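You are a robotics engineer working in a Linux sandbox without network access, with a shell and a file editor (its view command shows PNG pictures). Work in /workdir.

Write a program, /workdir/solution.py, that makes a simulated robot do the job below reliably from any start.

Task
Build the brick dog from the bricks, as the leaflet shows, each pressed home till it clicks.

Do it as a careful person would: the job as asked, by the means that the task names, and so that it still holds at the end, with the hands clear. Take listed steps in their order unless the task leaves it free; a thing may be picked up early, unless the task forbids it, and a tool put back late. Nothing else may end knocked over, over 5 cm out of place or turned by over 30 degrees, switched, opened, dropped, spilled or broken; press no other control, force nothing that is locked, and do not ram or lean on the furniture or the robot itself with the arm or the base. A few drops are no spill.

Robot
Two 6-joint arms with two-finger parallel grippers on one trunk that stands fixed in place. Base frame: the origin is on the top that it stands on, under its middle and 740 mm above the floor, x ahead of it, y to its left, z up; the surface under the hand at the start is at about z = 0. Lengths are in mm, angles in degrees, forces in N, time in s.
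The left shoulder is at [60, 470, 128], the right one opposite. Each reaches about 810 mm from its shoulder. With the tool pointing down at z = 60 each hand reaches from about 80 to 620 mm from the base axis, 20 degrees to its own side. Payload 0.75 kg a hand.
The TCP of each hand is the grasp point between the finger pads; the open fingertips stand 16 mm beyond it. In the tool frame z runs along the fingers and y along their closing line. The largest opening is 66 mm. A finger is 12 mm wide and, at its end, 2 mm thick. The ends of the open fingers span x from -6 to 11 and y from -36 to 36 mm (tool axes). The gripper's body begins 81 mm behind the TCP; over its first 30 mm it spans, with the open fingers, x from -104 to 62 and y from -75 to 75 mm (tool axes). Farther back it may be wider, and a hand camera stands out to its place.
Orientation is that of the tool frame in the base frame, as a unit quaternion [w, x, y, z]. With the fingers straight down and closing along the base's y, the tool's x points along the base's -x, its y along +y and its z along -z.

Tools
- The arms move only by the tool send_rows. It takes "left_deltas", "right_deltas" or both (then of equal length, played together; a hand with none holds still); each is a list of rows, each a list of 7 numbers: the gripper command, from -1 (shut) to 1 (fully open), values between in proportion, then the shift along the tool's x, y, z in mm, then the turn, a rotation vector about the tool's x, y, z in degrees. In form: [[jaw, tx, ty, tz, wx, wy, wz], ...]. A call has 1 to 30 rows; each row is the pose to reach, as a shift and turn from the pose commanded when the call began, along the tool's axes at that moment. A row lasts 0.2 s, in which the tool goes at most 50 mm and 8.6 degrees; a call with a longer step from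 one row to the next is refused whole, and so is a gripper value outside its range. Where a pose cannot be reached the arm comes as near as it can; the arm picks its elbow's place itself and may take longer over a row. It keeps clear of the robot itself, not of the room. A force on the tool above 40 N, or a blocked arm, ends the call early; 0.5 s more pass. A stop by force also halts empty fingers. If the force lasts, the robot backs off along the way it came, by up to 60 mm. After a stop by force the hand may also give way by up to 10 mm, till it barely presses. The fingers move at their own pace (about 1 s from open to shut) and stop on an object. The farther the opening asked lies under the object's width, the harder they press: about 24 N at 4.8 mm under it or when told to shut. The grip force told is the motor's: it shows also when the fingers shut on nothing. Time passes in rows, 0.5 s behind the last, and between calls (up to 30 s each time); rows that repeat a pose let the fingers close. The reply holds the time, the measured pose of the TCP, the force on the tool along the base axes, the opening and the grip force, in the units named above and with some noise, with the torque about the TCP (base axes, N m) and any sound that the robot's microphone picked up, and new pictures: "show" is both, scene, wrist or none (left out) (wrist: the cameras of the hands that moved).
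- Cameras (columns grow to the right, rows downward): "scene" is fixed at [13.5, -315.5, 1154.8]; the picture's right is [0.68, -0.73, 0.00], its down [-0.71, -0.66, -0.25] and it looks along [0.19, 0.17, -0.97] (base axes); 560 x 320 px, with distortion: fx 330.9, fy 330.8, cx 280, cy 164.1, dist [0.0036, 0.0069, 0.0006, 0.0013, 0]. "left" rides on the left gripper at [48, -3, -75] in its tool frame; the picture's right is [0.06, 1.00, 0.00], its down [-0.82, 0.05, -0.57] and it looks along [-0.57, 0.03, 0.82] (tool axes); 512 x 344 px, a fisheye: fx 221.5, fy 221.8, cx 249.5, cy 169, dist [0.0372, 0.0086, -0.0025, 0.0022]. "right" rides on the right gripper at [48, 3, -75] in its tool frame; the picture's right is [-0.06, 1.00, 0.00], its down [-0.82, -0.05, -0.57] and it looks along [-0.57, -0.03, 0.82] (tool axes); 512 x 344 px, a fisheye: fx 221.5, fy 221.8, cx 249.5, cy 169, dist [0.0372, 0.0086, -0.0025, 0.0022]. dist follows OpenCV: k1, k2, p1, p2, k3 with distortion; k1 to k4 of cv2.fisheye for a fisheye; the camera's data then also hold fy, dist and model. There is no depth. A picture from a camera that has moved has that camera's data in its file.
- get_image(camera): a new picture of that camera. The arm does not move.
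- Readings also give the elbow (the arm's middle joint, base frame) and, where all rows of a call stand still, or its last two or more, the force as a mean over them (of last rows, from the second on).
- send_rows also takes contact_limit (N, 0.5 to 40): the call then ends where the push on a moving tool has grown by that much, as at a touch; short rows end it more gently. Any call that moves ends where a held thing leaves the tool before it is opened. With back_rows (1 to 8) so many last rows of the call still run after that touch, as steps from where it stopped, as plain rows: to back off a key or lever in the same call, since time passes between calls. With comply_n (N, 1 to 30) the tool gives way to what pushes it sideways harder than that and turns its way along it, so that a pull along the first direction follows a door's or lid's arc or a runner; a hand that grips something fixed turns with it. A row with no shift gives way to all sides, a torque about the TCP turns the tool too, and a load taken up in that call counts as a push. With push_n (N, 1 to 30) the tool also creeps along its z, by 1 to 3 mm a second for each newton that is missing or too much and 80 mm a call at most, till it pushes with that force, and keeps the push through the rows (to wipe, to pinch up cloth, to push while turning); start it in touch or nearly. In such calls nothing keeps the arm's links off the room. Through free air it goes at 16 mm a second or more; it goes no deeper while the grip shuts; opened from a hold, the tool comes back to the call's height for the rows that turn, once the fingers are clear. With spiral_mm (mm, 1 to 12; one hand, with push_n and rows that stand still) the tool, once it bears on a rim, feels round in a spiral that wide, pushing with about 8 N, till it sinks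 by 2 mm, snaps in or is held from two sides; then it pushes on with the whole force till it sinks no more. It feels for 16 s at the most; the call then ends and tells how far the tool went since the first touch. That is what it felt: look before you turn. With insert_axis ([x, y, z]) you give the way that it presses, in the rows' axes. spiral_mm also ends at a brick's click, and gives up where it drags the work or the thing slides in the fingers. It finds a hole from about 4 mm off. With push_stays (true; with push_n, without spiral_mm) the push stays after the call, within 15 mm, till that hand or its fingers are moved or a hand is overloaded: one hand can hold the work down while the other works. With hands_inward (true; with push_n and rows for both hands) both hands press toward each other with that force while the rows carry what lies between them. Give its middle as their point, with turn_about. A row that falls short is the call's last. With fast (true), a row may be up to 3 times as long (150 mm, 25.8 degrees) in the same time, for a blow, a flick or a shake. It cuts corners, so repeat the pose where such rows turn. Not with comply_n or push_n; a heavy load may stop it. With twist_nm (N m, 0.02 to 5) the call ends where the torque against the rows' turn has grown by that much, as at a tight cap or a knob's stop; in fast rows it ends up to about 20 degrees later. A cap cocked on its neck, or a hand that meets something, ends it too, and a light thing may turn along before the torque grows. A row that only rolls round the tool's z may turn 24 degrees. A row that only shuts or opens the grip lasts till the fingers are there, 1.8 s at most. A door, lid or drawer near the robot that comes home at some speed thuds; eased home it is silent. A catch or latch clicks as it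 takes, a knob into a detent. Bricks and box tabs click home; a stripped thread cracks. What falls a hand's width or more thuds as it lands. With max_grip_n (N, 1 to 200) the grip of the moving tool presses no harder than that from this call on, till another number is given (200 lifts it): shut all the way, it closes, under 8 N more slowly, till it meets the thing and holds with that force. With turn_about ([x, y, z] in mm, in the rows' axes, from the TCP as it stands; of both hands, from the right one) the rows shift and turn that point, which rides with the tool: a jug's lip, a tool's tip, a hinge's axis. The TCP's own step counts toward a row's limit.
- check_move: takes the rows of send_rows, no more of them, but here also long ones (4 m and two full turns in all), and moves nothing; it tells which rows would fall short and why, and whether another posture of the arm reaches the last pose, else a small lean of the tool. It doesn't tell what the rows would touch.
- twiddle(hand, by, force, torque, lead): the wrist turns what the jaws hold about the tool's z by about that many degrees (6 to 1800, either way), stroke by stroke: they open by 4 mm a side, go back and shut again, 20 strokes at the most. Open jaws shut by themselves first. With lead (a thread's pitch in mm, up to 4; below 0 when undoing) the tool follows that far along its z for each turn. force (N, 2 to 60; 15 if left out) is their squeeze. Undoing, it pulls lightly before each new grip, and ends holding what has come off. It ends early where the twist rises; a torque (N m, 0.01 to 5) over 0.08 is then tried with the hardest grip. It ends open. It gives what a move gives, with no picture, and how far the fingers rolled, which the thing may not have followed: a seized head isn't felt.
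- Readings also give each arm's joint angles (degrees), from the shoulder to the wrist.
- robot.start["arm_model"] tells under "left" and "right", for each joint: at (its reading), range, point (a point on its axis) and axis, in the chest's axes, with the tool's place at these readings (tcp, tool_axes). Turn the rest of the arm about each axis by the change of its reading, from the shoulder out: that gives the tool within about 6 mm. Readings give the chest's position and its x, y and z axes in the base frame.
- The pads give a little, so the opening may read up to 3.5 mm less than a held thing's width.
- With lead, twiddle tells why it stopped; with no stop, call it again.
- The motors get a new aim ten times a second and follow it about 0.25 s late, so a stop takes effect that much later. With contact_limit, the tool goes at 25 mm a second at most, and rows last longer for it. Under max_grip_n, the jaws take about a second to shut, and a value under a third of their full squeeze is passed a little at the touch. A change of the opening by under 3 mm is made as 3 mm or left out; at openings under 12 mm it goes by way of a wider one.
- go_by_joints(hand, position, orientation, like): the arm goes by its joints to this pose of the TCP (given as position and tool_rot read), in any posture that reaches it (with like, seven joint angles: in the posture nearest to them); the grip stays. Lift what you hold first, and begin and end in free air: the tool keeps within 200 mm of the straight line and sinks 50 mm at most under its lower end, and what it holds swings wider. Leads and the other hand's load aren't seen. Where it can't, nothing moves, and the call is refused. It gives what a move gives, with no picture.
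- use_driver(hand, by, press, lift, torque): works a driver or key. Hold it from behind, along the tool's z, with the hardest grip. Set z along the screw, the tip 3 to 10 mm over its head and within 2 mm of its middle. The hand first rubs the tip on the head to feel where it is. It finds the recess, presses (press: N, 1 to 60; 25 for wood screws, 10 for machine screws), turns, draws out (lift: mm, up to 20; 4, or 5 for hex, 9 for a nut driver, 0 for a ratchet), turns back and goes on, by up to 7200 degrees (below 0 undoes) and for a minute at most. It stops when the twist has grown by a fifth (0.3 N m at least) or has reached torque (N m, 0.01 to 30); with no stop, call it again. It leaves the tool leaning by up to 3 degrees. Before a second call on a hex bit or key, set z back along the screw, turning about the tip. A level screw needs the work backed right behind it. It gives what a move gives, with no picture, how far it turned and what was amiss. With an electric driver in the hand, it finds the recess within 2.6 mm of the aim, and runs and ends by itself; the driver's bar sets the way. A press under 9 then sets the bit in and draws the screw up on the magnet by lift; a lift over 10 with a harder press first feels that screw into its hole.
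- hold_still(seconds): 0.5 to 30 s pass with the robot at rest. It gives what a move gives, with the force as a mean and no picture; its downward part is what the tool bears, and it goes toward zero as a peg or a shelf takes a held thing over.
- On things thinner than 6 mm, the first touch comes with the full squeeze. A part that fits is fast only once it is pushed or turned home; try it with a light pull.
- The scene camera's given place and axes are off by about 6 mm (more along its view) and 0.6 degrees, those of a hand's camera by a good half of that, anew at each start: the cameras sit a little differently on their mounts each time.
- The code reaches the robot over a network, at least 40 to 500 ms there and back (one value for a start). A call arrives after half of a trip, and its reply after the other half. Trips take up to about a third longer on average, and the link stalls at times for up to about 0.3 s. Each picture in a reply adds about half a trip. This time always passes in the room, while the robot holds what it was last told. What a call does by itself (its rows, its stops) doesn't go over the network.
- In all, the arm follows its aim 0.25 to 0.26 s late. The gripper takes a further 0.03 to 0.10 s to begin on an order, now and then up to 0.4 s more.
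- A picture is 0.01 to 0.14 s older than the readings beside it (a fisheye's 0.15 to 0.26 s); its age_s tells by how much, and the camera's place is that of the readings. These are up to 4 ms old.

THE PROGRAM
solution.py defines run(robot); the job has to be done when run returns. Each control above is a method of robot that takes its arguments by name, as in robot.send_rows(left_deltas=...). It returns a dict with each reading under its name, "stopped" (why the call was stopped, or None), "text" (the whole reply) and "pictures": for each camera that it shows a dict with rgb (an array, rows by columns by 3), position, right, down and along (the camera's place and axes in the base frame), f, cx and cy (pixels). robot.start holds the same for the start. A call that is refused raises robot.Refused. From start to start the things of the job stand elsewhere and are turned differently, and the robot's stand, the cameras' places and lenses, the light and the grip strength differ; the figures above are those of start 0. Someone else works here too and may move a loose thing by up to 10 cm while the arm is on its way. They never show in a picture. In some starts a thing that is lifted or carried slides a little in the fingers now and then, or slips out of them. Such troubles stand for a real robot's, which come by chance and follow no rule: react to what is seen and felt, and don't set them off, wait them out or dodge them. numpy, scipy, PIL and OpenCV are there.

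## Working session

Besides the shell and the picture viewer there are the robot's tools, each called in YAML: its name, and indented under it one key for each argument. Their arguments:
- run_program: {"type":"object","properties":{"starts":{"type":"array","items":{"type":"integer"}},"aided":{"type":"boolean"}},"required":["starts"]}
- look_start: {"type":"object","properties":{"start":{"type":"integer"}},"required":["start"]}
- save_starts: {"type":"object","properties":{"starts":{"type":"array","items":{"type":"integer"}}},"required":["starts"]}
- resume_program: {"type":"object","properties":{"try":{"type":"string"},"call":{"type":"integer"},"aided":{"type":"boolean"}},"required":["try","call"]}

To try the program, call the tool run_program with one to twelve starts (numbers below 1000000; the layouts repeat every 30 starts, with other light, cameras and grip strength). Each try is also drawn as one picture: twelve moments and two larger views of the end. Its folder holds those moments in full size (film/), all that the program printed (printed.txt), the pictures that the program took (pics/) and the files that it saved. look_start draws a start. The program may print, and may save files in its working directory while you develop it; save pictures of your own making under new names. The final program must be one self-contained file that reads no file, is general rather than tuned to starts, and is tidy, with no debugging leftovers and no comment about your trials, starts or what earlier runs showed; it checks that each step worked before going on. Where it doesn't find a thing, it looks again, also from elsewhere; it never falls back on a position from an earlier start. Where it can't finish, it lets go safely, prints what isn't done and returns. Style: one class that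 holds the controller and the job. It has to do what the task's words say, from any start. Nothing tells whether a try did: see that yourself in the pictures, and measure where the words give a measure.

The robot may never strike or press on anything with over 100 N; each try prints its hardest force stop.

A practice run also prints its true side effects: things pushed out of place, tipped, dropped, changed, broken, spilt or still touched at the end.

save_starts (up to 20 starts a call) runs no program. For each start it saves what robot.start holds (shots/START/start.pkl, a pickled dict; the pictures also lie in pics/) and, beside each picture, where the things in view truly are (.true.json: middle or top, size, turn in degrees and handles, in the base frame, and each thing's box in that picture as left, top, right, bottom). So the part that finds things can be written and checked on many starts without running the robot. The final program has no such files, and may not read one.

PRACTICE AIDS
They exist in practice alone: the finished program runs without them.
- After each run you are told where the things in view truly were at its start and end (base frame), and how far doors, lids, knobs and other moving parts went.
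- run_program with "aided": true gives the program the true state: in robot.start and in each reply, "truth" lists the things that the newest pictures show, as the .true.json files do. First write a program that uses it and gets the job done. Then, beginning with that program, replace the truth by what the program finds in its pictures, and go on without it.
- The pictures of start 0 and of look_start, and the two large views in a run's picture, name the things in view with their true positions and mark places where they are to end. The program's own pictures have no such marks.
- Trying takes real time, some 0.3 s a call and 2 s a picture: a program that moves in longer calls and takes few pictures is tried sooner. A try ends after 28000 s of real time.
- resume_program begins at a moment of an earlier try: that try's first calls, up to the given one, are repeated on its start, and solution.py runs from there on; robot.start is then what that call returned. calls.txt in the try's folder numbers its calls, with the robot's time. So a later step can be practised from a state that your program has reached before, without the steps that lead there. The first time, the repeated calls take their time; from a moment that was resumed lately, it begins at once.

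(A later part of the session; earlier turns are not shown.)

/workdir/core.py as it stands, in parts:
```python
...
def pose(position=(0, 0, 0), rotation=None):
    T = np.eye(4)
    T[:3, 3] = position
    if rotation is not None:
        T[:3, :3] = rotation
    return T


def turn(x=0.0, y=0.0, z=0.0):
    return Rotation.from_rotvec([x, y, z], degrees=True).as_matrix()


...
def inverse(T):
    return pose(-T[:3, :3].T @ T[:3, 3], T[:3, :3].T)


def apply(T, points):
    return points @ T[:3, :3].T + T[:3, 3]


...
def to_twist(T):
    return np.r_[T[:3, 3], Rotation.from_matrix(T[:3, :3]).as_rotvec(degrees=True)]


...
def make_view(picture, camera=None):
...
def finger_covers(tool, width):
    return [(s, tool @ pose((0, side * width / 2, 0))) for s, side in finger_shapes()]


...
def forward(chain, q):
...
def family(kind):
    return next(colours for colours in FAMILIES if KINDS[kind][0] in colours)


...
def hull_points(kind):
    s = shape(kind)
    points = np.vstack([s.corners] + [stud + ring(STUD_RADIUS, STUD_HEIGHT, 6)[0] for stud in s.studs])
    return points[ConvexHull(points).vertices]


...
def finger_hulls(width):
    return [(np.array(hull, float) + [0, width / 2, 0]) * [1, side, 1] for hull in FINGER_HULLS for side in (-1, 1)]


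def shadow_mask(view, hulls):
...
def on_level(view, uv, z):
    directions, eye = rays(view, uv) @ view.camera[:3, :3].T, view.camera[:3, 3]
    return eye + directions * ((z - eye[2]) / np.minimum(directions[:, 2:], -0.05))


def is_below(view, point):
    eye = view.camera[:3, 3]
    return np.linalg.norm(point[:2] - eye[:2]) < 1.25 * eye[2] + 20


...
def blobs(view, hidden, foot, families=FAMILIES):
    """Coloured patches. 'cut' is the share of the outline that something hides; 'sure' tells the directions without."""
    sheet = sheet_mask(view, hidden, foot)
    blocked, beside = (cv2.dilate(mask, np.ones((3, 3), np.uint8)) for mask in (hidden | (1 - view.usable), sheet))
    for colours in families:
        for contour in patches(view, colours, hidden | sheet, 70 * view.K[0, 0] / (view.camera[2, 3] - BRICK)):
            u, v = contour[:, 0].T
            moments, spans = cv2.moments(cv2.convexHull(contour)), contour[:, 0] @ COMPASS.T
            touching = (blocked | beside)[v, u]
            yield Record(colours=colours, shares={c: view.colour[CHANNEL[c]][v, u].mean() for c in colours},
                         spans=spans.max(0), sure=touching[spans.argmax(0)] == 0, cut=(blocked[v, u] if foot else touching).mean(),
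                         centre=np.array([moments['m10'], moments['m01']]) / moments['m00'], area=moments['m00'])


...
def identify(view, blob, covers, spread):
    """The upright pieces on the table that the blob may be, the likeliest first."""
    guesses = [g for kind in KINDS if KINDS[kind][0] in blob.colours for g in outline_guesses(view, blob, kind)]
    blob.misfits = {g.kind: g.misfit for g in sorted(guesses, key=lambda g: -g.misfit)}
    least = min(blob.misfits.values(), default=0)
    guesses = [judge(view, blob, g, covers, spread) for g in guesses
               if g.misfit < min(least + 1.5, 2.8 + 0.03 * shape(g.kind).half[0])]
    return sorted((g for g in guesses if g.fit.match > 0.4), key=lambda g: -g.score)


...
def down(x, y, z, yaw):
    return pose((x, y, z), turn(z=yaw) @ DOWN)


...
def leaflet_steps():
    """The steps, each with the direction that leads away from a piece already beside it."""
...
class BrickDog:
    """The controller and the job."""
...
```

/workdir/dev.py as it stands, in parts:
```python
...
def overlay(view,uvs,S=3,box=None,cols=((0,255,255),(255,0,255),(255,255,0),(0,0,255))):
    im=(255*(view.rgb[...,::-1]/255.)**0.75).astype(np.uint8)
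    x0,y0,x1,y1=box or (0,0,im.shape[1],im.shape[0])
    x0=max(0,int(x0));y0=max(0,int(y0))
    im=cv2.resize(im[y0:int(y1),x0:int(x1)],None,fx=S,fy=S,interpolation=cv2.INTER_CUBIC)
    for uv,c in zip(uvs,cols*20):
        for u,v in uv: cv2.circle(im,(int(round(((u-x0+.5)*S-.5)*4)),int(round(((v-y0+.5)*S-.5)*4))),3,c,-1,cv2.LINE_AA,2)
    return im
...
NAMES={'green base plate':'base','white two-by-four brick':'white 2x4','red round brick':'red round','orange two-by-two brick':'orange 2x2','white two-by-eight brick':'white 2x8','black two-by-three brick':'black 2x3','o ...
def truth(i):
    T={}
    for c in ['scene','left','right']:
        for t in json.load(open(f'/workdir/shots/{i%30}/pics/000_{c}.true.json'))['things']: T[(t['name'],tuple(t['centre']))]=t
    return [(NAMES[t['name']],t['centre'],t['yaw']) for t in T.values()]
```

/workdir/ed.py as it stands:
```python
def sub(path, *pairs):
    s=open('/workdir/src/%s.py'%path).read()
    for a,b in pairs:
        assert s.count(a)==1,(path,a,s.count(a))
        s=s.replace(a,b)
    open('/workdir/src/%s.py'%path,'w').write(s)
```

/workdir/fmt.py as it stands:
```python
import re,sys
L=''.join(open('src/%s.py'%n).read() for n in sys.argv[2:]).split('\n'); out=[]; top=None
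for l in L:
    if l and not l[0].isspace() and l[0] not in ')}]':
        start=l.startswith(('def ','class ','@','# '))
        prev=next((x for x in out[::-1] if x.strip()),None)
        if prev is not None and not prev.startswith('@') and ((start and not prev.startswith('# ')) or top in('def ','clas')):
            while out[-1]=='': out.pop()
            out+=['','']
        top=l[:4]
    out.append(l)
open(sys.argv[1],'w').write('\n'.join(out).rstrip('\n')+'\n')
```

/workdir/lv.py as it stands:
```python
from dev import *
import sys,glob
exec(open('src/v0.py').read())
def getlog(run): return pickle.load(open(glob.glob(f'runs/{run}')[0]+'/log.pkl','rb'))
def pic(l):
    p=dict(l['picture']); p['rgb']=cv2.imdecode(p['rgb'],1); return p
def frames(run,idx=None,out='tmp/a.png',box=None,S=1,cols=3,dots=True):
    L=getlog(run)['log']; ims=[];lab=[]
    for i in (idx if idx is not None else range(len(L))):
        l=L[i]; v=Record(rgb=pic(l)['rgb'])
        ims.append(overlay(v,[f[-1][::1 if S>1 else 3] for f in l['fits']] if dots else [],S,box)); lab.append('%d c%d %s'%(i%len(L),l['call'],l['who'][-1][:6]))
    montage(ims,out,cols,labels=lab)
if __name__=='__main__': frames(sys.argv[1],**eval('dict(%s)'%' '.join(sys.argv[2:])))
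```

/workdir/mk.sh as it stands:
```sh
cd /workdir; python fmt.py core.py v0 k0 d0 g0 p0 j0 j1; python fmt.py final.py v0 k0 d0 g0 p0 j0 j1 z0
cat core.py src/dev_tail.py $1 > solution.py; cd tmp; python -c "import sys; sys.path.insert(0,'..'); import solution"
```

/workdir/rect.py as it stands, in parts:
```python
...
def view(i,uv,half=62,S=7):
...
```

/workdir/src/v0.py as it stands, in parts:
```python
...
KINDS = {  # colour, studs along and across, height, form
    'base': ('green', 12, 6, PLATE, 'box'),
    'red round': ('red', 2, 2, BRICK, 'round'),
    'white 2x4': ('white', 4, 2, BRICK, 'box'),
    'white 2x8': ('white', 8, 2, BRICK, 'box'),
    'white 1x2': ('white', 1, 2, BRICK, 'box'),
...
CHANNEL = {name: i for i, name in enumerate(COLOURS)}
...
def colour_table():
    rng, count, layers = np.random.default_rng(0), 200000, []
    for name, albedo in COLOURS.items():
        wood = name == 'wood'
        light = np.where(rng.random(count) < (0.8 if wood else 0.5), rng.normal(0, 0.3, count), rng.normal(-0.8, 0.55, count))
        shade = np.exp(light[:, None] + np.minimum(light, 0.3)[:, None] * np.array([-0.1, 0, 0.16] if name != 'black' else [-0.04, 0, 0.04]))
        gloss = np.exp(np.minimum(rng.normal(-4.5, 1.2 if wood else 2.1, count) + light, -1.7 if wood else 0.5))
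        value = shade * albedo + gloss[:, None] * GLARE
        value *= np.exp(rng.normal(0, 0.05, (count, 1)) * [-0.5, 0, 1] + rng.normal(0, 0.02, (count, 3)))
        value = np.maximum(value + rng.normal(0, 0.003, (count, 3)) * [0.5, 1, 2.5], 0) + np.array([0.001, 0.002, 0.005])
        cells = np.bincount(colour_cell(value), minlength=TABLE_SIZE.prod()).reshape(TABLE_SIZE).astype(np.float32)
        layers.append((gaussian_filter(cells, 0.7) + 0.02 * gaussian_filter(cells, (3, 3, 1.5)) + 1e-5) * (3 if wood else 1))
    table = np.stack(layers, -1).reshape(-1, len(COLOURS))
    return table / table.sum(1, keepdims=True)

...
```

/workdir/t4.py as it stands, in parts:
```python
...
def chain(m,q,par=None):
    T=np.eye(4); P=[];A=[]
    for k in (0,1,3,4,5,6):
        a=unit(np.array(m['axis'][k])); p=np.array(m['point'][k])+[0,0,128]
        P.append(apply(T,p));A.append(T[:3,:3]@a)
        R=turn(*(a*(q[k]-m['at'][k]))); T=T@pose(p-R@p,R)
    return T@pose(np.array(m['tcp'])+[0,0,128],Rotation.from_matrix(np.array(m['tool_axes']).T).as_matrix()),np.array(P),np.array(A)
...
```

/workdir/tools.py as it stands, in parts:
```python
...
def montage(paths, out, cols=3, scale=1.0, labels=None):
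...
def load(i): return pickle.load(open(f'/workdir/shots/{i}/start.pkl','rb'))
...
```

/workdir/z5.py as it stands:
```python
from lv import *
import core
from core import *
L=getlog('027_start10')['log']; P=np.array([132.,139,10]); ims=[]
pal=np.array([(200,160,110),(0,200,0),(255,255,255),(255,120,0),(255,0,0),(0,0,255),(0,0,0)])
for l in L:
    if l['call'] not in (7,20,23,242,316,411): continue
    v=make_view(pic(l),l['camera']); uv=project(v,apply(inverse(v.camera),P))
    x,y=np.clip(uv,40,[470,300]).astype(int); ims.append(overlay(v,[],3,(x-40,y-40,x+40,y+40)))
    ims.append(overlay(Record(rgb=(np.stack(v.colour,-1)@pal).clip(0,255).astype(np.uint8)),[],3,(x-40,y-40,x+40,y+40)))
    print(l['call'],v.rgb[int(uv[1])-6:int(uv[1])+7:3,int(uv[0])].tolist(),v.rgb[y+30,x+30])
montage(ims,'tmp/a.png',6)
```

View /workdir/tmp/a.png

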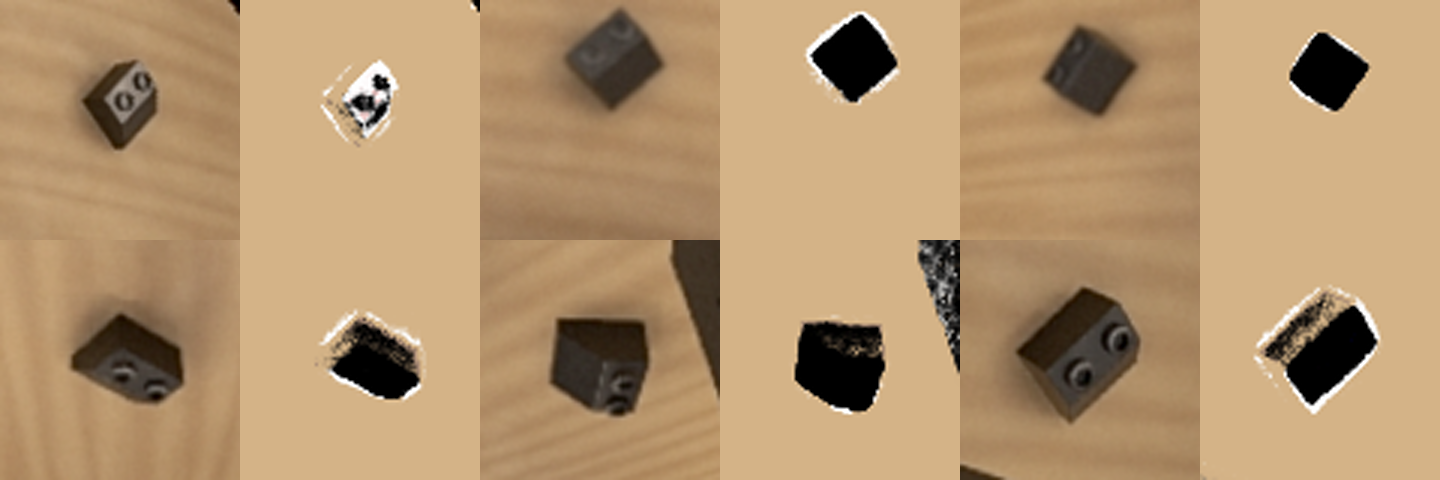

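```bash
cd /workdir && export OMP_NUM_THREADS=1 OPENBLAS_NUM_THREADS=1; cat dev.py | head -40; python - <<'E'
from lv import *
L=getlog('027_start10')['log']
print(L[5]['truth'][:2]); print([len(l['truth'] or []) for l in L[:30]])
E
```

```text
import sys; sys.path.insert(0,'/workdir/src')
from tools import montage, load
import pickle, json, time, cv2, numpy as np
np.set_printoptions(suppress=True,precision=2,linewidth=160)
def overlay(view,uvs,S=3,box=None,cols=((0,255,255),(255,0,255),(255,255,0),(0,0,255))):
    im=(255*(view.rgb[...,::-1]/255.)**0.75).astype(np.uint8)
    x0,y0,x1,y1=box or (0,0,im.shape[1],im.shape[0])
    x0=max(0,int(x0));y0=max(0,int(y0))
    im=cv2.resize(im[y0:int(y1),x0:int(x1)],None,fx=S,fy=S,interpolation=cv2.INTER_CUBIC)
    for uv,c in zip(uvs,cols*20):
        for u,v in uv: cv2.circle(im,(int(round(((u-x0+.5)*S-.5)*4)),int(round(((v-y0+.5)*S-.5)*4))),3,c,-1,cv2.LINE_AA,2)
    return im
PAL=np.array([(60,100,120),(0,200,0),(255,255,255),(0,140,255),(0,0,255),(255,80,0),(0,0,0)],np.float32)
def colim(v): return (np.stack(v.colour,-1)@PAL).astype(np.uint8)
from scipy.spatial.transform import Rotation
def qR(q): return Rotation.from_quat([*q[1:],q[0]]).as_matrix()
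NAMES={'green base plate':'base','white two-by-four brick':'white 2x4','red round brick':'red round','orange two-by-two brick':'orange 2x2','white two-by-eight brick':'white 2x8','black two-by-three brick':'black 2x3','orange two-by-three brick':'orange 2x3','orange two-by-two sloped brick':'orange slope','blue two-by-three building plate':'blue plate','white one-by-two brick':'white 1x2','orange two-by-four brick':'orange 2x4','black round plate':'black round','black two-by-two sloped brick':'black slope'}
def truth(i):
    T={}
    for c in ['scene','left','right']:
        for t in json.load(open(f'/workdir/shots/{i%30}/pics/000_{c}.true.json'))['things']: T[(t['name'],tuple(t['centre']))]=t
    return [(NAMES[t['name']],t['centre'],t['yaw']) for t in T.values()]
[{'name': 'green base plate', 'centre': [321.0, -122.0, 5.0], 'size': [192.0, 96.0, 11.0], 'yaw': -91.0, 'tilt': 0, 'foot_top_z': [0.0, 11.0]}, {'name': 'white two-by-four brick', 'centre': [342.0, -431.0, 12.0], 'size': [64.0, 32.0, 23.0], 'yaw': 56.0, 'tilt': 0, 'foot_top_z': [0.0, 23.0]}]
[16, 16, 16, 16, 16, 16, 16, 16, 16, 16, 16, 16, 16, 16, 16, 16, 16, 16, 16, 16, 16, 16, 16, 16, 16, 16, 16, 16, 16, 16]
```

```bash
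cd /workdir && export OMP_NUM_THREADS=1 OPENBLAS_NUM_THREADS=1; cat > bench.py <<'E'
"""detector benchmark on logged scan frames"""
from lv import *
import core
from core import *
from collections import Counter
from multiprocessing import Pool
def one(run):
    L=getlog(run)['log']; out=[]; pos={}
    scans=[l for l in L if 'scan' in l['who'] and l['truth']]
    for l in scans[:20]+scans[20:140:4]:
        v=make_view(pic(l),l['camera']); hulls=[apply(l['tool'],h) for h in finger_hulls(l['width'])]
        if l['held']: hulls.append(apply(l['tool']@l['grip'],hull_points(l['held'])))
        if l['dog']:
            hulls+=[apply(l['dog'][0]@p,hull_points(k)) for k,p in [('base',np.eye(4))]+[(s.kind,s.site) for s in leaflet_steps()[:l['dog'][1]-1]]]
        hid=shadow_mask(v,hulls); tr=[(NAMES[t['name']],np.array(t['centre'])) for t in l['truth'] if t['name'] in NAMES and t['centre'][2]<13 and 'base' not in t['name']]
        for b in blobs(v,hid,l['foot']):
            c=on_level(v,b.centre,10)[0]
            if not is_below(v,c) or c[0]<-70 or b.cut>=.05 or min(np.hypot(c[0]-60,c[1]-s*470) for s in(1,-1))>760: continue
            k,p=min(tr,key=lambda t:np.linalg.norm(t[1]-c),default=(None,c+99))
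            if np.linalg.norm(p-c)>35 or family(k)!=b.colours: k='?'+b.colours[0]
            gs=identify(v,b,finger_covers(l['tool'],l['width']),(5,5,2,1,1,5))
            out.append((k,gs[0].kind if gs else None,run,l['call'],c.round().tolist(),gs and round(gs[0].fit.match,2),b.centre))
    return out
if __name__=='__main__':
    runs=[r[5:] for r in sorted(glob.glob('runs/02[5-7]_*'))]
    R=sum(Pool(2).map(one,runs),[]); pickle.dump(R,open('tmp/bench.pkl','wb'))
    for k in sorted({r[0] for r in R}): print(k,dict(Counter(r[1] for r in R if r[0]==k).most_common()))
E
time python bench.py
```

```text
multiprocessing.pool.RemoteTraceback: 
"""
Traceback (most recent call last):
  File "/workdir/bench.py", line 16, in one
    for b in blobs(v,hid,l['foot']):
                         ~^^^^^^^^
KeyError: 'foot'
"""

The above exception was the direct cause of the following exception:

Traceback (most recent call last):
  File "/workdir/bench.py", line 26, in <module>
    R=sum(Pool(2).map(one,runs),[]); pickle.dump(R,open('tmp/bench.pkl','wb'))
          ~~~~~~~~~~~^^^^^^^^^^
KeyError: 'foot'

real	0m22.050s
user	0m42.003s
sys	0m0.586s
```

```bash
cd /workdir && export OMP_NUM_THREADS=1 OPENBLAS_NUM_THREADS=1; sed -i "s/l\['foot'\]/l.get('foot')/; s/if l\['dog'\]:/if l.get('dog'):/; s/if l\['held'\]: hulls/if l.get('held') and l.get('grip') is not None: hulls/; s/and l\['truth'\]\]/and l.get('truth')]/" bench.py; time python bench.py
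```

```text
?blue {None: 26}
?orange {'orange 2x2': 81, None: 78, 'orange slope': 1}
?red {None: 10}
?white {None: 554, 'black slope': 84, 'white 1x2': 34}
black 2x3 {None: 47, 'black 2x3': 40, 'black slope': 14}
black round {'black round': 85, None: 21}
black slope {None: 1}
blue plate {'blue plate': 75, None: 11}
orange 2x2 {'orange 2x2': 283, 'orange slope': 19, None: 2}
orange 2x3 {'orange 2x3': 99, 'orange 2x2': 1, None: 1}
orange 2x4 {'orange 2x4': 83, None: 2}
orange slope {'orange slope': 92, 'orange 2x2': 1}
red round {'red round': 89, None: 3}
white 1x2 {'white 1x2': 88, None: 21, 'black slope': 1}
white 2x4 {'white 2x4': 227, None: 16, 'black 2x3': 6}
white 2x8 {'white 2x8': 50, None: 4}
real	0m44.665s
user	1m18.051s
sys	0m0.715s
```

```bash
cd /workdir && export OMP_NUM_THREADS=1 OPENBLAS_NUM_THREADS=1; cat > e1.py <<'E'
from ed import sub
sub('v0',("""        shade = np.exp(light[:, None] + np.minimum(light, 0.3)[:, None] * np.array([-0.1, 0, 0.16] if name != 'black' else [-0.04, 0, 0.04]))
""","""        shade = np.exp(light[:, None] + np.minimum(light, 0.3)[:, None] * np.array([-0.1, 0, 0.16]))
        if name == 'black':  # its sides mirror the table
            shade *= np.exp(np.maximum(rng.uniform(-1.2, 1.2, (count, 1)), 0) * [0.45, 0, -0.8])
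"""))
sub('d0',("""            touching = (blocked | beside)[v, u]
            yield Record(colours=colours, shares={c: view.colour[CHANNEL[c]][v, u].mean() for c in colours},
""","""            touching, inside = (blocked | beside)[v, u], cv2.drawContours(np.zeros_like(hidden), [contour], 0, 1, cv2.FILLED) > 0
            yield Record(colours=colours, shares={c: view.colour[CHANNEL[c]][inside].mean() for c in colours},
"""),
("""for kind in KINDS if KINDS[kind][0] in blob.colours for g""","""for kind in KINDS if blob.shares.get(KINDS[kind][0], 0) > 0.25 for g"""))
E
python e1.py; sh mk.sh; python z5.py >/dev/null; time python bench.py
```

```text
?blue {None: 28}
?orange {'orange 2x2': 81, None: 70, 'orange slope': 1}
?red {None: 10}
?white {None: 561, 'black slope': 148, 'white 1x2': 15}
black 2x3 {'black 2x3': 83, None: 13, 'black slope': 3}
black round {'black round': 95, None: 10}
black slope {'black slope': 1}
blue plate {'blue plate': 75, None: 11}
orange 2x2 {'orange 2x2': 283, 'orange slope': 19, None: 2}
orange 2x3 {'orange 2x3': 99, 'orange 2x2': 1, None: 1}
orange 2x4 {'orange 2x4': 83, None: 2}
orange slope {'orange slope': 92, 'orange 2x2': 1}
red round {'red round': 89, None: 3}
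white 1x2 {'white 1x2': 89, None: 24}
white 2x4 {'white 2x4': 230, None: 19}
white 2x8 {'white 2x8': 50, None: 5}
real	0m39.112s
user	1m8.832s
sys	0m0.462s
```

View /workdir/tmp/a.png

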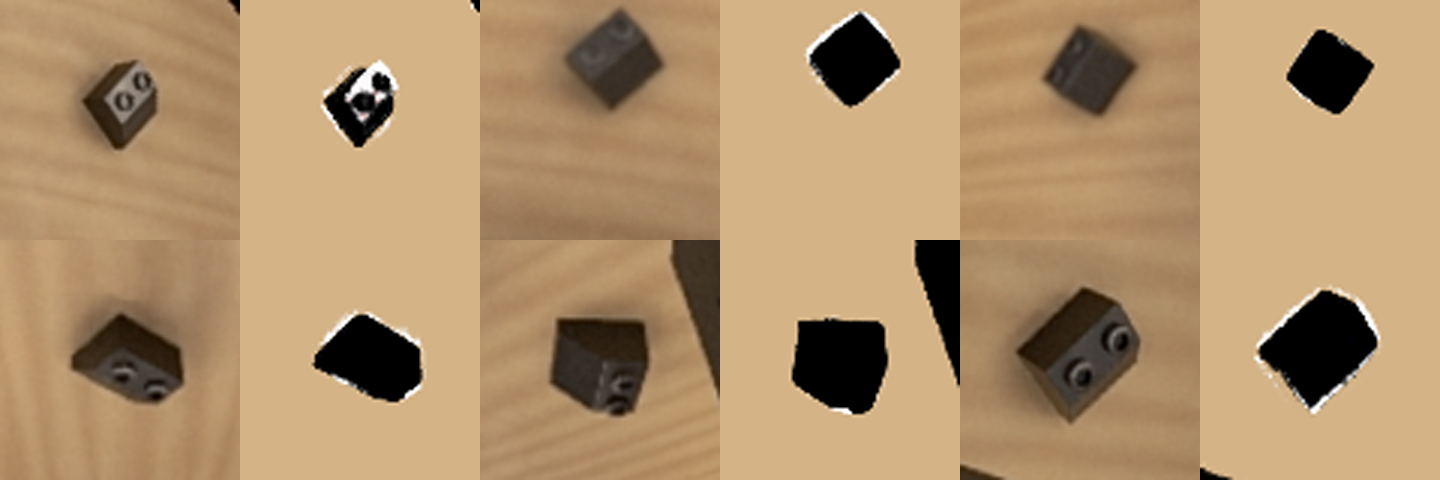

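```bash
cd /workdir && export OMP_NUM_THREADS=1 OPENBLAS_NUM_THREADS=1; cat > crops.py <<'E'
from lv import *
R=pickle.load(open('tmp/bench.pkl','rb')); ims=[];lab=[]; logs={}
for want in eval(sys.argv[1]):
    rs=[r for r in R if r[:2]==want]
    for r in rs[::max(1,len(rs)//8)][:8]:
        L=logs.setdefault(r[2],None) or getlog(r[2])['log']; logs[r[2]]=L
        l=[l for l in L if l['call']==r[3] and 'scan' in l['who']][0]
        x,y=np.clip(r[6],30,[480,310]).astype(int); ims.append(overlay(Record(rgb=pic(l)['rgb']),[],3,(x-30,y-30,x+30,y+30))); lab.append('%s c%d %s'%(r[2][2:].replace('start',''),r[3],r[5] or ''))
    while len(ims)%8: ims.append(ims[-1]*0); lab.append('')
montage(ims,'tmp/a.png',8,labels=lab)
E
python crops.py "[('?white','white 1x2'),('orange 2x2','orange slope'),('white 1x2',None),('white 2x4',None),('black 2x3',None),('blue plate',None)]"
```

```text
(no output)
```

View /workdir/tmp/a.png

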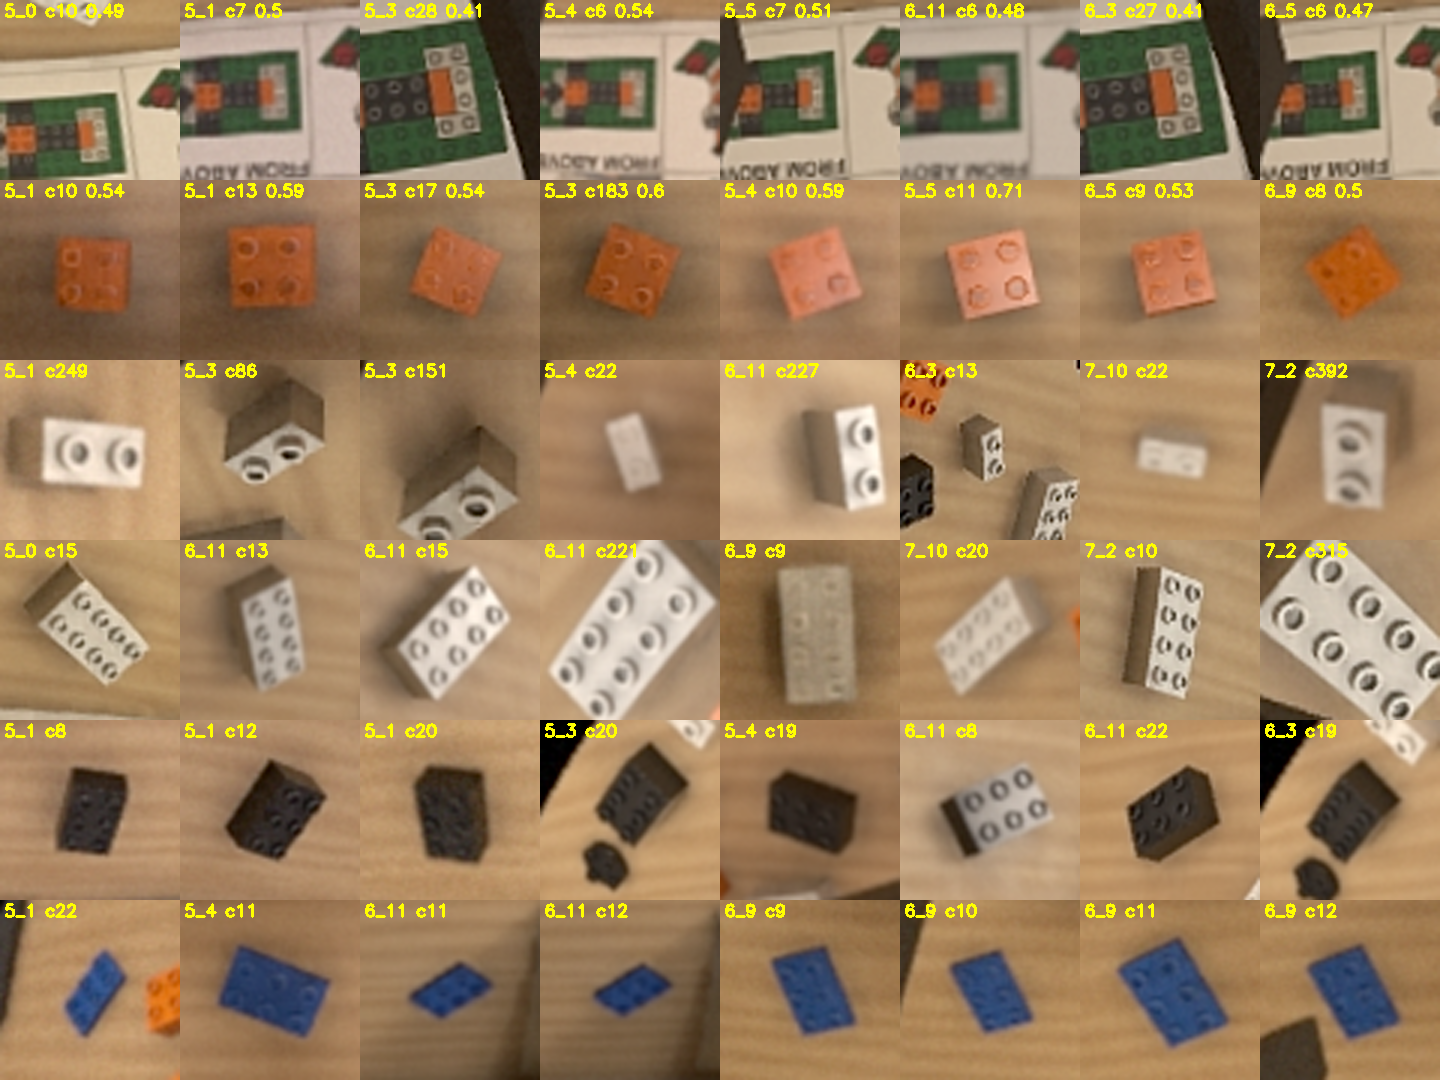

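```bash
cd /workdir && cat src/probe_tail.py; cat src/k0.py; cat > src/x_probe.py <<'E'

def run(robot):
    J=BrickDog(robot); arm=J.arms[1]; S=arm.chain.shoulder; out=[]
    def ok(T):
        row=to_twist(inverse(forward(arm.chain,arm.command)[0])@T)
        return 'no clear posture' not in robot.check_move(right_deltas=[[1,*row.tolist()]])['text']
    for cam in (0,180):
        for off in (0,25,45):
            for z in (12,60,95):
                line=[]
                for pitch in (0,16,32,48):
                    lo,hi=80,208
                    for _ in range(5):
                        r=(lo+hi)/2
                        T=down(S[0]+r,S[1],z,cam+off)@pose(rotation=turn(y=pitch))
                        if T[0,2]>0: T=down(S[0]+r,S[1],z,cam+off)@pose(rotation=turn(y=-pitch))
                        if ok(T): hi=r
                        else: lo=r
                    line.append(hi)
                print('x.out %.1f'%T[0,0],'off',off,'z',z,line,flush=True)
E
cat core.py src/x_probe.py > solution.py
```

```text
import pickle,re
def run(robot):
    J=BrickDog(robot); rng=np.random.default_rng(1); out=[]
    arm=J.arms[1]; J.fence=(900,-900)
    J.park(J.arms[0]); J.go(arm,J.reach(arm,down(330,-470,200,0)))
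    while len(out)<1300:
        a=np.radians(rng.uniform(-60,80)); u=np.array([np.cos(a),np.sin(a),0]); z=rng.uniform(16,26) if rng.random()<.65 else rng.uniform(26,150)
        R=down(0,0,0,rng.uniform(0,360))@pose(rotation=turn(y=rng.choice([0,0,1,-1,1,-1])*rng.uniform(0,42))@turn(x=rng.choice([0,0,1,-1])*rng.uniform(0,18)))
        if R[:3,2]@u>0.15: continue
        S=arm.chain.shoulder*[1,1,0]
        Ts=[pose(S+u*r+[0,0,z])@R for r in range(220,94,-6)]
        qs=[J.joints_for(arm,Ts[0])]
        if qs[0] is None: continue
        for T in Ts[1:]:
            q=J.joints_for(arm,T,qs[-1])
            if q is None: break
            qs.append(q)
        if len(qs)<14: continue
        path=list(np.linspace(arm.command,qs[0],9)[1:-1])+qs
        back=inverse(forward(arm.chain,arm.command)[0])
        rows=[[0.4,*to_twist(back@forward(arm.chain,x)[0]).tolist()] for x in path]
        try: t=robot.check_move(right_deltas=rows)['text']
        except robot.Refused as e: t='refused'
        out.append((Ts,qs,t))
    pickle.dump(out,open('probe.pkl','wb'))

# Kinematics of an arm; its third joint is fixed

JOINTS = [0, 1, 3, 4, 5, 6]
OPENING, WRIST, STRETCH = 66.0, 200.0, 602.0
DOWN = np.diag([-1.0, 1.0, -1.0])

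def quaternion_pose(position, q):
    return pose(position, Rotation.from_quat([q[1], q[2], q[3], q[0]]).as_matrix())

def heading(T):
    return np.degrees(np.arctan2(T[1, 0], T[0, 0]))

def wrap(angle, period=360.0):
    return (angle + period / 2) % period - period / 2

def make_chain(data, chest):
    points = apply(chest, np.array(data['point'], float)[JOINTS])
    axes = unit(np.array(data['axis'], float)[JOINTS] @ chest[:3, :3].T)
    crosses = np.array([np.cross(np.eye(3), a) for a in axes])
    tool = chest @ pose(data['tcp'], Rotation.from_matrix(np.array(data['tool_axes'], float).T).as_matrix())
    return Record(points=points, axes=axes, crosses=crosses, tool=tool, shoulder=points[1],
                  at=np.array(data['at'], float)[JOINTS], limits=np.array(data['range'], float)[JOINTS])

def forward(chain, q):
    R, p, points, axes = np.eye(3), np.zeros(3), np.empty((6, 3)), np.empty((6, 3))
    for k, angle in enumerate(np.radians(q - chain.at)):
        points[k], axes[k] = R @ chain.points[k] + p, R @ chain.axes[k]
        R = R @ (np.eye(3) + np.sin(angle) * chain.crosses[k] + (1 - np.cos(angle)) * chain.crosses[k] @ chain.crosses[k])
        p = points[k] - R @ chain.points[k]
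    T = pose(p, R) @ chain.tool
    return T, np.vstack([np.cross(axes, T[:3, 3] - points).T * np.pi / 180, axes.T])

def pose_gap(target, T):
    return np.r_[target[:3, 3] - T[:3, 3], Rotation.from_matrix(target[:3, :3] @ T[:3, :3].T).as_rotvec(degrees=True)]

def solve_joints(chain, target, seed=None):
    if seed is None:
        def bearing(T):
            return np.degrees(np.arctan2(*(T[:3, 3] - chain.shoulder)[1::-1]))
        seed = np.array([chain.at[0], 0, 90, 0, 90, 0.0])
        seed[0] = wrap(seed[0] + (bearing(target) - bearing(chain.tool)) * chain.axes[0, 2])
        T, J = forward(chain, seed)
        seed[5] = wrap(heading(target) - heading(T)) * np.sign(J[5, 5])
    q = np.array(seed, float)
    for _ in range(30):
        T, J = forward(chain, q)
        gap = pose_gap(target, T)
        if np.abs(gap).max() < 0.002:
            return q
        step = np.linalg.solve(J.T @ J + 1e-4 * np.eye(6), J.T @ gap)
        q += step * min(1.0, 20 / np.abs(step).max())
    return None
```

run_program:
  starts: [7]
  aided: true

```text
start 7: the program ran to its end; ended at 54 s after 360 calls; force stops 0; side effects: none; picture: runs/028_start7/film.png
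truly, at the start (base frame, mm): green base plate middle [271.0, -68.0, 5.0], turned 26.0 degrees; white two-by-four brick middle [310.0, -280.0, 12.0], turned 168.0 degrees; white two-by-four brick middle [347.0, -350.0, 12.0], turned -22.0 degrees; red round brick middle [296.0, -194.0, 12.0], turned -145.0 degrees; orange two-by-two brick middle [143.0, -199.0, 12.0], turned -124.0 degrees; orange two-by-two brick middle [195.0, -459.0, 12.0], turned 161.0 degrees; white two-by-eight brick middle [542.0, 154.0, 12.0], turned -32.0 degrees; orange two-by-two brick middle [431.0, -193.0, 12.0], turned -94.0 degrees; black two-by-three brick middle [463.0, -135.0, 12.0], turned 168.0 degrees; orange two-by-three brick middle [453.0, -1.0, 12.0], turned -66.0 degrees; orange two-by-two sloped brick middle [299.0, 191.0, 12.0], turned 90.0 degrees; blue two-by-three building plate middle [207.0, -559.0, 5.0], turned -39.0 degrees; white one-by-two brick middle [183.0, 174.0, 12.0], turned 97.0 degrees; white two-by-four brick middle [354.0, -471.0, 12.0], turned -146.0 degrees; orange two-by-four brick middle [402.0, 77.0, 12.0], turned 131.0 degrees; black round plate middle [280.0, -522.0, 5.0], turned -73.0 degrees
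truly, at the end (base frame, mm): green base plate middle [271.0, -68.0, 5.0], turned 26.0 degrees; white two-by-four brick middle [310.0, -280.0, 12.0], turned 168.0 degrees; white two-by-four brick middle [347.0, -350.0, 12.0], turned -22.0 degrees; red round brick middle [296.0, -194.0, 12.0], turned -145.0 degrees; orange two-by-two brick middle [143.0, -199.0, 12.0], turned -124.0 degrees; orange two-by-two brick middle [195.0, -459.0, 12.0], turned 161.0 degrees; white two-by-eight brick middle [542.0, 154.0, 12.0], turned -32.0 degrees; orange two-by-two brick middle [431.0, -193.0, 12.0], turned -94.0 degrees; black two-by-three brick middle [463.0, -135.0, 12.0], turned 168.0 degrees; orange two-by-three brick middle [453.0, -1.0, 12.0], turned -66.0 degrees; orange two-by-two sloped brick middle [299.0, 191.0, 12.0], turned 90.0 degrees; blue two-by-three building plate middle [207.0, -559.0, 5.0], turned -39.0 degrees; white one-by-two brick middle [183.0, 174.0, 12.0], turned 97.0 degrees; white two-by-four brick middle [354.0, -471.0, 12.0], turned -146.0 degrees; orange two-by-four brick middle [402.0, 77.0, 12.0], turned 131.0 degrees; black round plate middle [280.0, -522.0, 5.0], turned -73.0 degrees
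x.out -0.7 off 0 z 12 [160.0, 120.0, 112.0, 108.0]
x.out -0.7 off 0 z 60 [124.0, 124.0, 124.0, 128.0]
x.out -0.7 off 0 z 95 [120.0, 124.0, 124.0, 120.0]
x.out -0.6 off 25 z 12 [160.0, 140.0, 128.0, 124.0]
x.out -0.6 off 25 z 60 [140.0, 136.0, 136.0, 140.0]
x.out -0.6 off 25 z 95 [132.0, 132.0, 132.0, 132.0]
x.out -0.5 off 45 z 12 [168.0, 160.0, 148.0, 140.0]
x.out -0.5 off 45 z 60 [156.0, 148.0, 144.0, 144.0]
x.out -0.5 off 45 z 95 [140.0, 140.0, 140.0, 140.0]
x.out 0.7 off 0 z 12 [208, 208, 208, 208]
x.out 0.7 off 0 z 60 [208, 208, 208, 208]
x.out 0.7 off 0 z 95 [208, 208, 208, 208]
x.out 0.6 off 25 z 12 [156.0, 140.0, 128.0, 124.0]
x.out 0.6 off 25 z 60 [140.0, 136.0, 132.0, 136.0]
x.out 0.6 off 25 z 95 [124.0, 128.0, 128.0, 132.0]
x.out 0.5 off 45 z 12 [168.0, 156.0, 144.0, 140.0]
x.out 0.5 off 45 z 60 [156.0, 148.0, 144.0, 144.0]
x.out 0.5 off 45 z 95 [136.0, 136.0, 136.0, 140.0]
```

```bash
cd /workdir && grep -h -B2 -A1 "settle\|SETBACK the fing" runs/027_*/dev.txt | cut -c1-200; python - <<'E'
from dev import *
for i in range(30):
    o=[]
    for k,c,y in truth(i):
        for s in (1,-1):
            r=np.hypot(c[0]-60,c[1]-470*s); b=np.degrees(np.arctan2(c[1]-470*s,c[0]-60))
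            if r<160: o.append((k,round(r),round((y-b+45)%90-45)))
    if o: print(i,o)
E
```

```text
[222 444] plan white 2x8 [476.13 143.8  -80.26] left cost 0.4/0.0 (0, 0, 0, 0) 
[230 466] put down white 2x8 
[236 484]   settle False 3 [ 0.07  2.49 -3.44  0.52  0.02  0.15]
[238 488]   at [128.36  -0.43  54.92]
--
[266 550] plan orange 2x3 [355.17  79.13   3.75] left cost 0.0/0.0 (0, 0, 0, 0) 
[274 573] put down orange 2x3 
[279 589]   settle False 3 [ 0.71  2.16 -2.62  0.46 -0.04 -0.21]
[281 593]   at [132.32  -2.17  54.59]
--
[304 646] DONE 6 orange 2x3 pushes 0 pops 0 asks 24
[304 646] plan black 2x3 [253.31  94.32 -38.17] right cost 3.3/1.8 (0, 0, 16, 0) 
[313 675]   settle False 4 [-0.63 -1.84 -4.25 -0.46  0.33 -0.06]
[313 675] SETBACK the fingers do not get down beside the black 2x3
[314 677] plan black 2x3 [253.62  94.04 -38.6 ] right cost 3.3/1.8 (180, 0, -16, 0) 
--
[391 856] plan orange slope [484.16 271.98 119.3 ] left cost 2.2/1.8 (0, 0, 16, 0) 
[399 879] put down orange slope 
[405 896]   settle False 3 [-1.18  1.89 -3.03  0.6   0.01 -0.46]
[407 900]   at [134.21   5.99  53.92]
--
[480 1063] plan white 1x2 [387.58 318.21  -7.6 ] left cost 0.0/0.0 (0, 0, 0, 0) 
[489 1087] put down white 1x2 
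[495 1104]   settle False 3 [-0.09  1.5  -2.2   0.67  0.12 -0.15]
[497 1108]   at [129.83  -2.18  53.97]
--
[601 1347] put down black slope 
[602 1352]   grip 0.49 171 [ 0.18  0.05 -0.04 -0.21  1.42 -0.08]
[606 1363]   settle False 3 [ 0.62  2.1  -3.96  0.47 -0.04  0.28]
[608 1366]   at [155.79  -6.73  54.5 ]
--
[283 686]   fallen? (array([ 465.36, -137.53,    8.45]), array([ 0.  ,  0.  ,  1.  , -1.15]), 0.62, np.float64(6.3))
[283 686] plan black 2x3 [ 465.35 -137.55  168.15] right cost 0.4/0.0 (0, 0, 0, 0) 
[292 714]   settle False 4 [ 1.14  0.52  1.8   0.26 -0.31  0.08]
[305 754]   lying aside 0.62 above 4.67 [ 0.29  0.54  4.67 -0.11 -0.18  0.02] F 1.5 n 5 m 0.48 0.58
0 [('orange 2x2', 155, -23), ('black round', 122, 19)]
3 [('blue plate', 150, -44)]
4 [('red round', 155, -23), ('orange 2x2', 126, -22)]
5 [('orange 2x2', 143, 27)]
7 [('orange 2x2', 135, -24)]
9 [('white 2x4', 153, 25)]
10 [('white 2x4', 151, -27)]
13 [('orange 2x2', 147, -21)]
14 [('orange slope', 136, 23)]
17 [('blue plate', 132, 18)]
18 [('white 1x2', 154, -11)]
22 [('orange 2x2', 157, 37), ('orange slope', 155, 32)]
25 [('orange 2x3', 158, 15)]
28 [('white 2x4', 153, -19)]
29 [('red round', 139, -34)]
```

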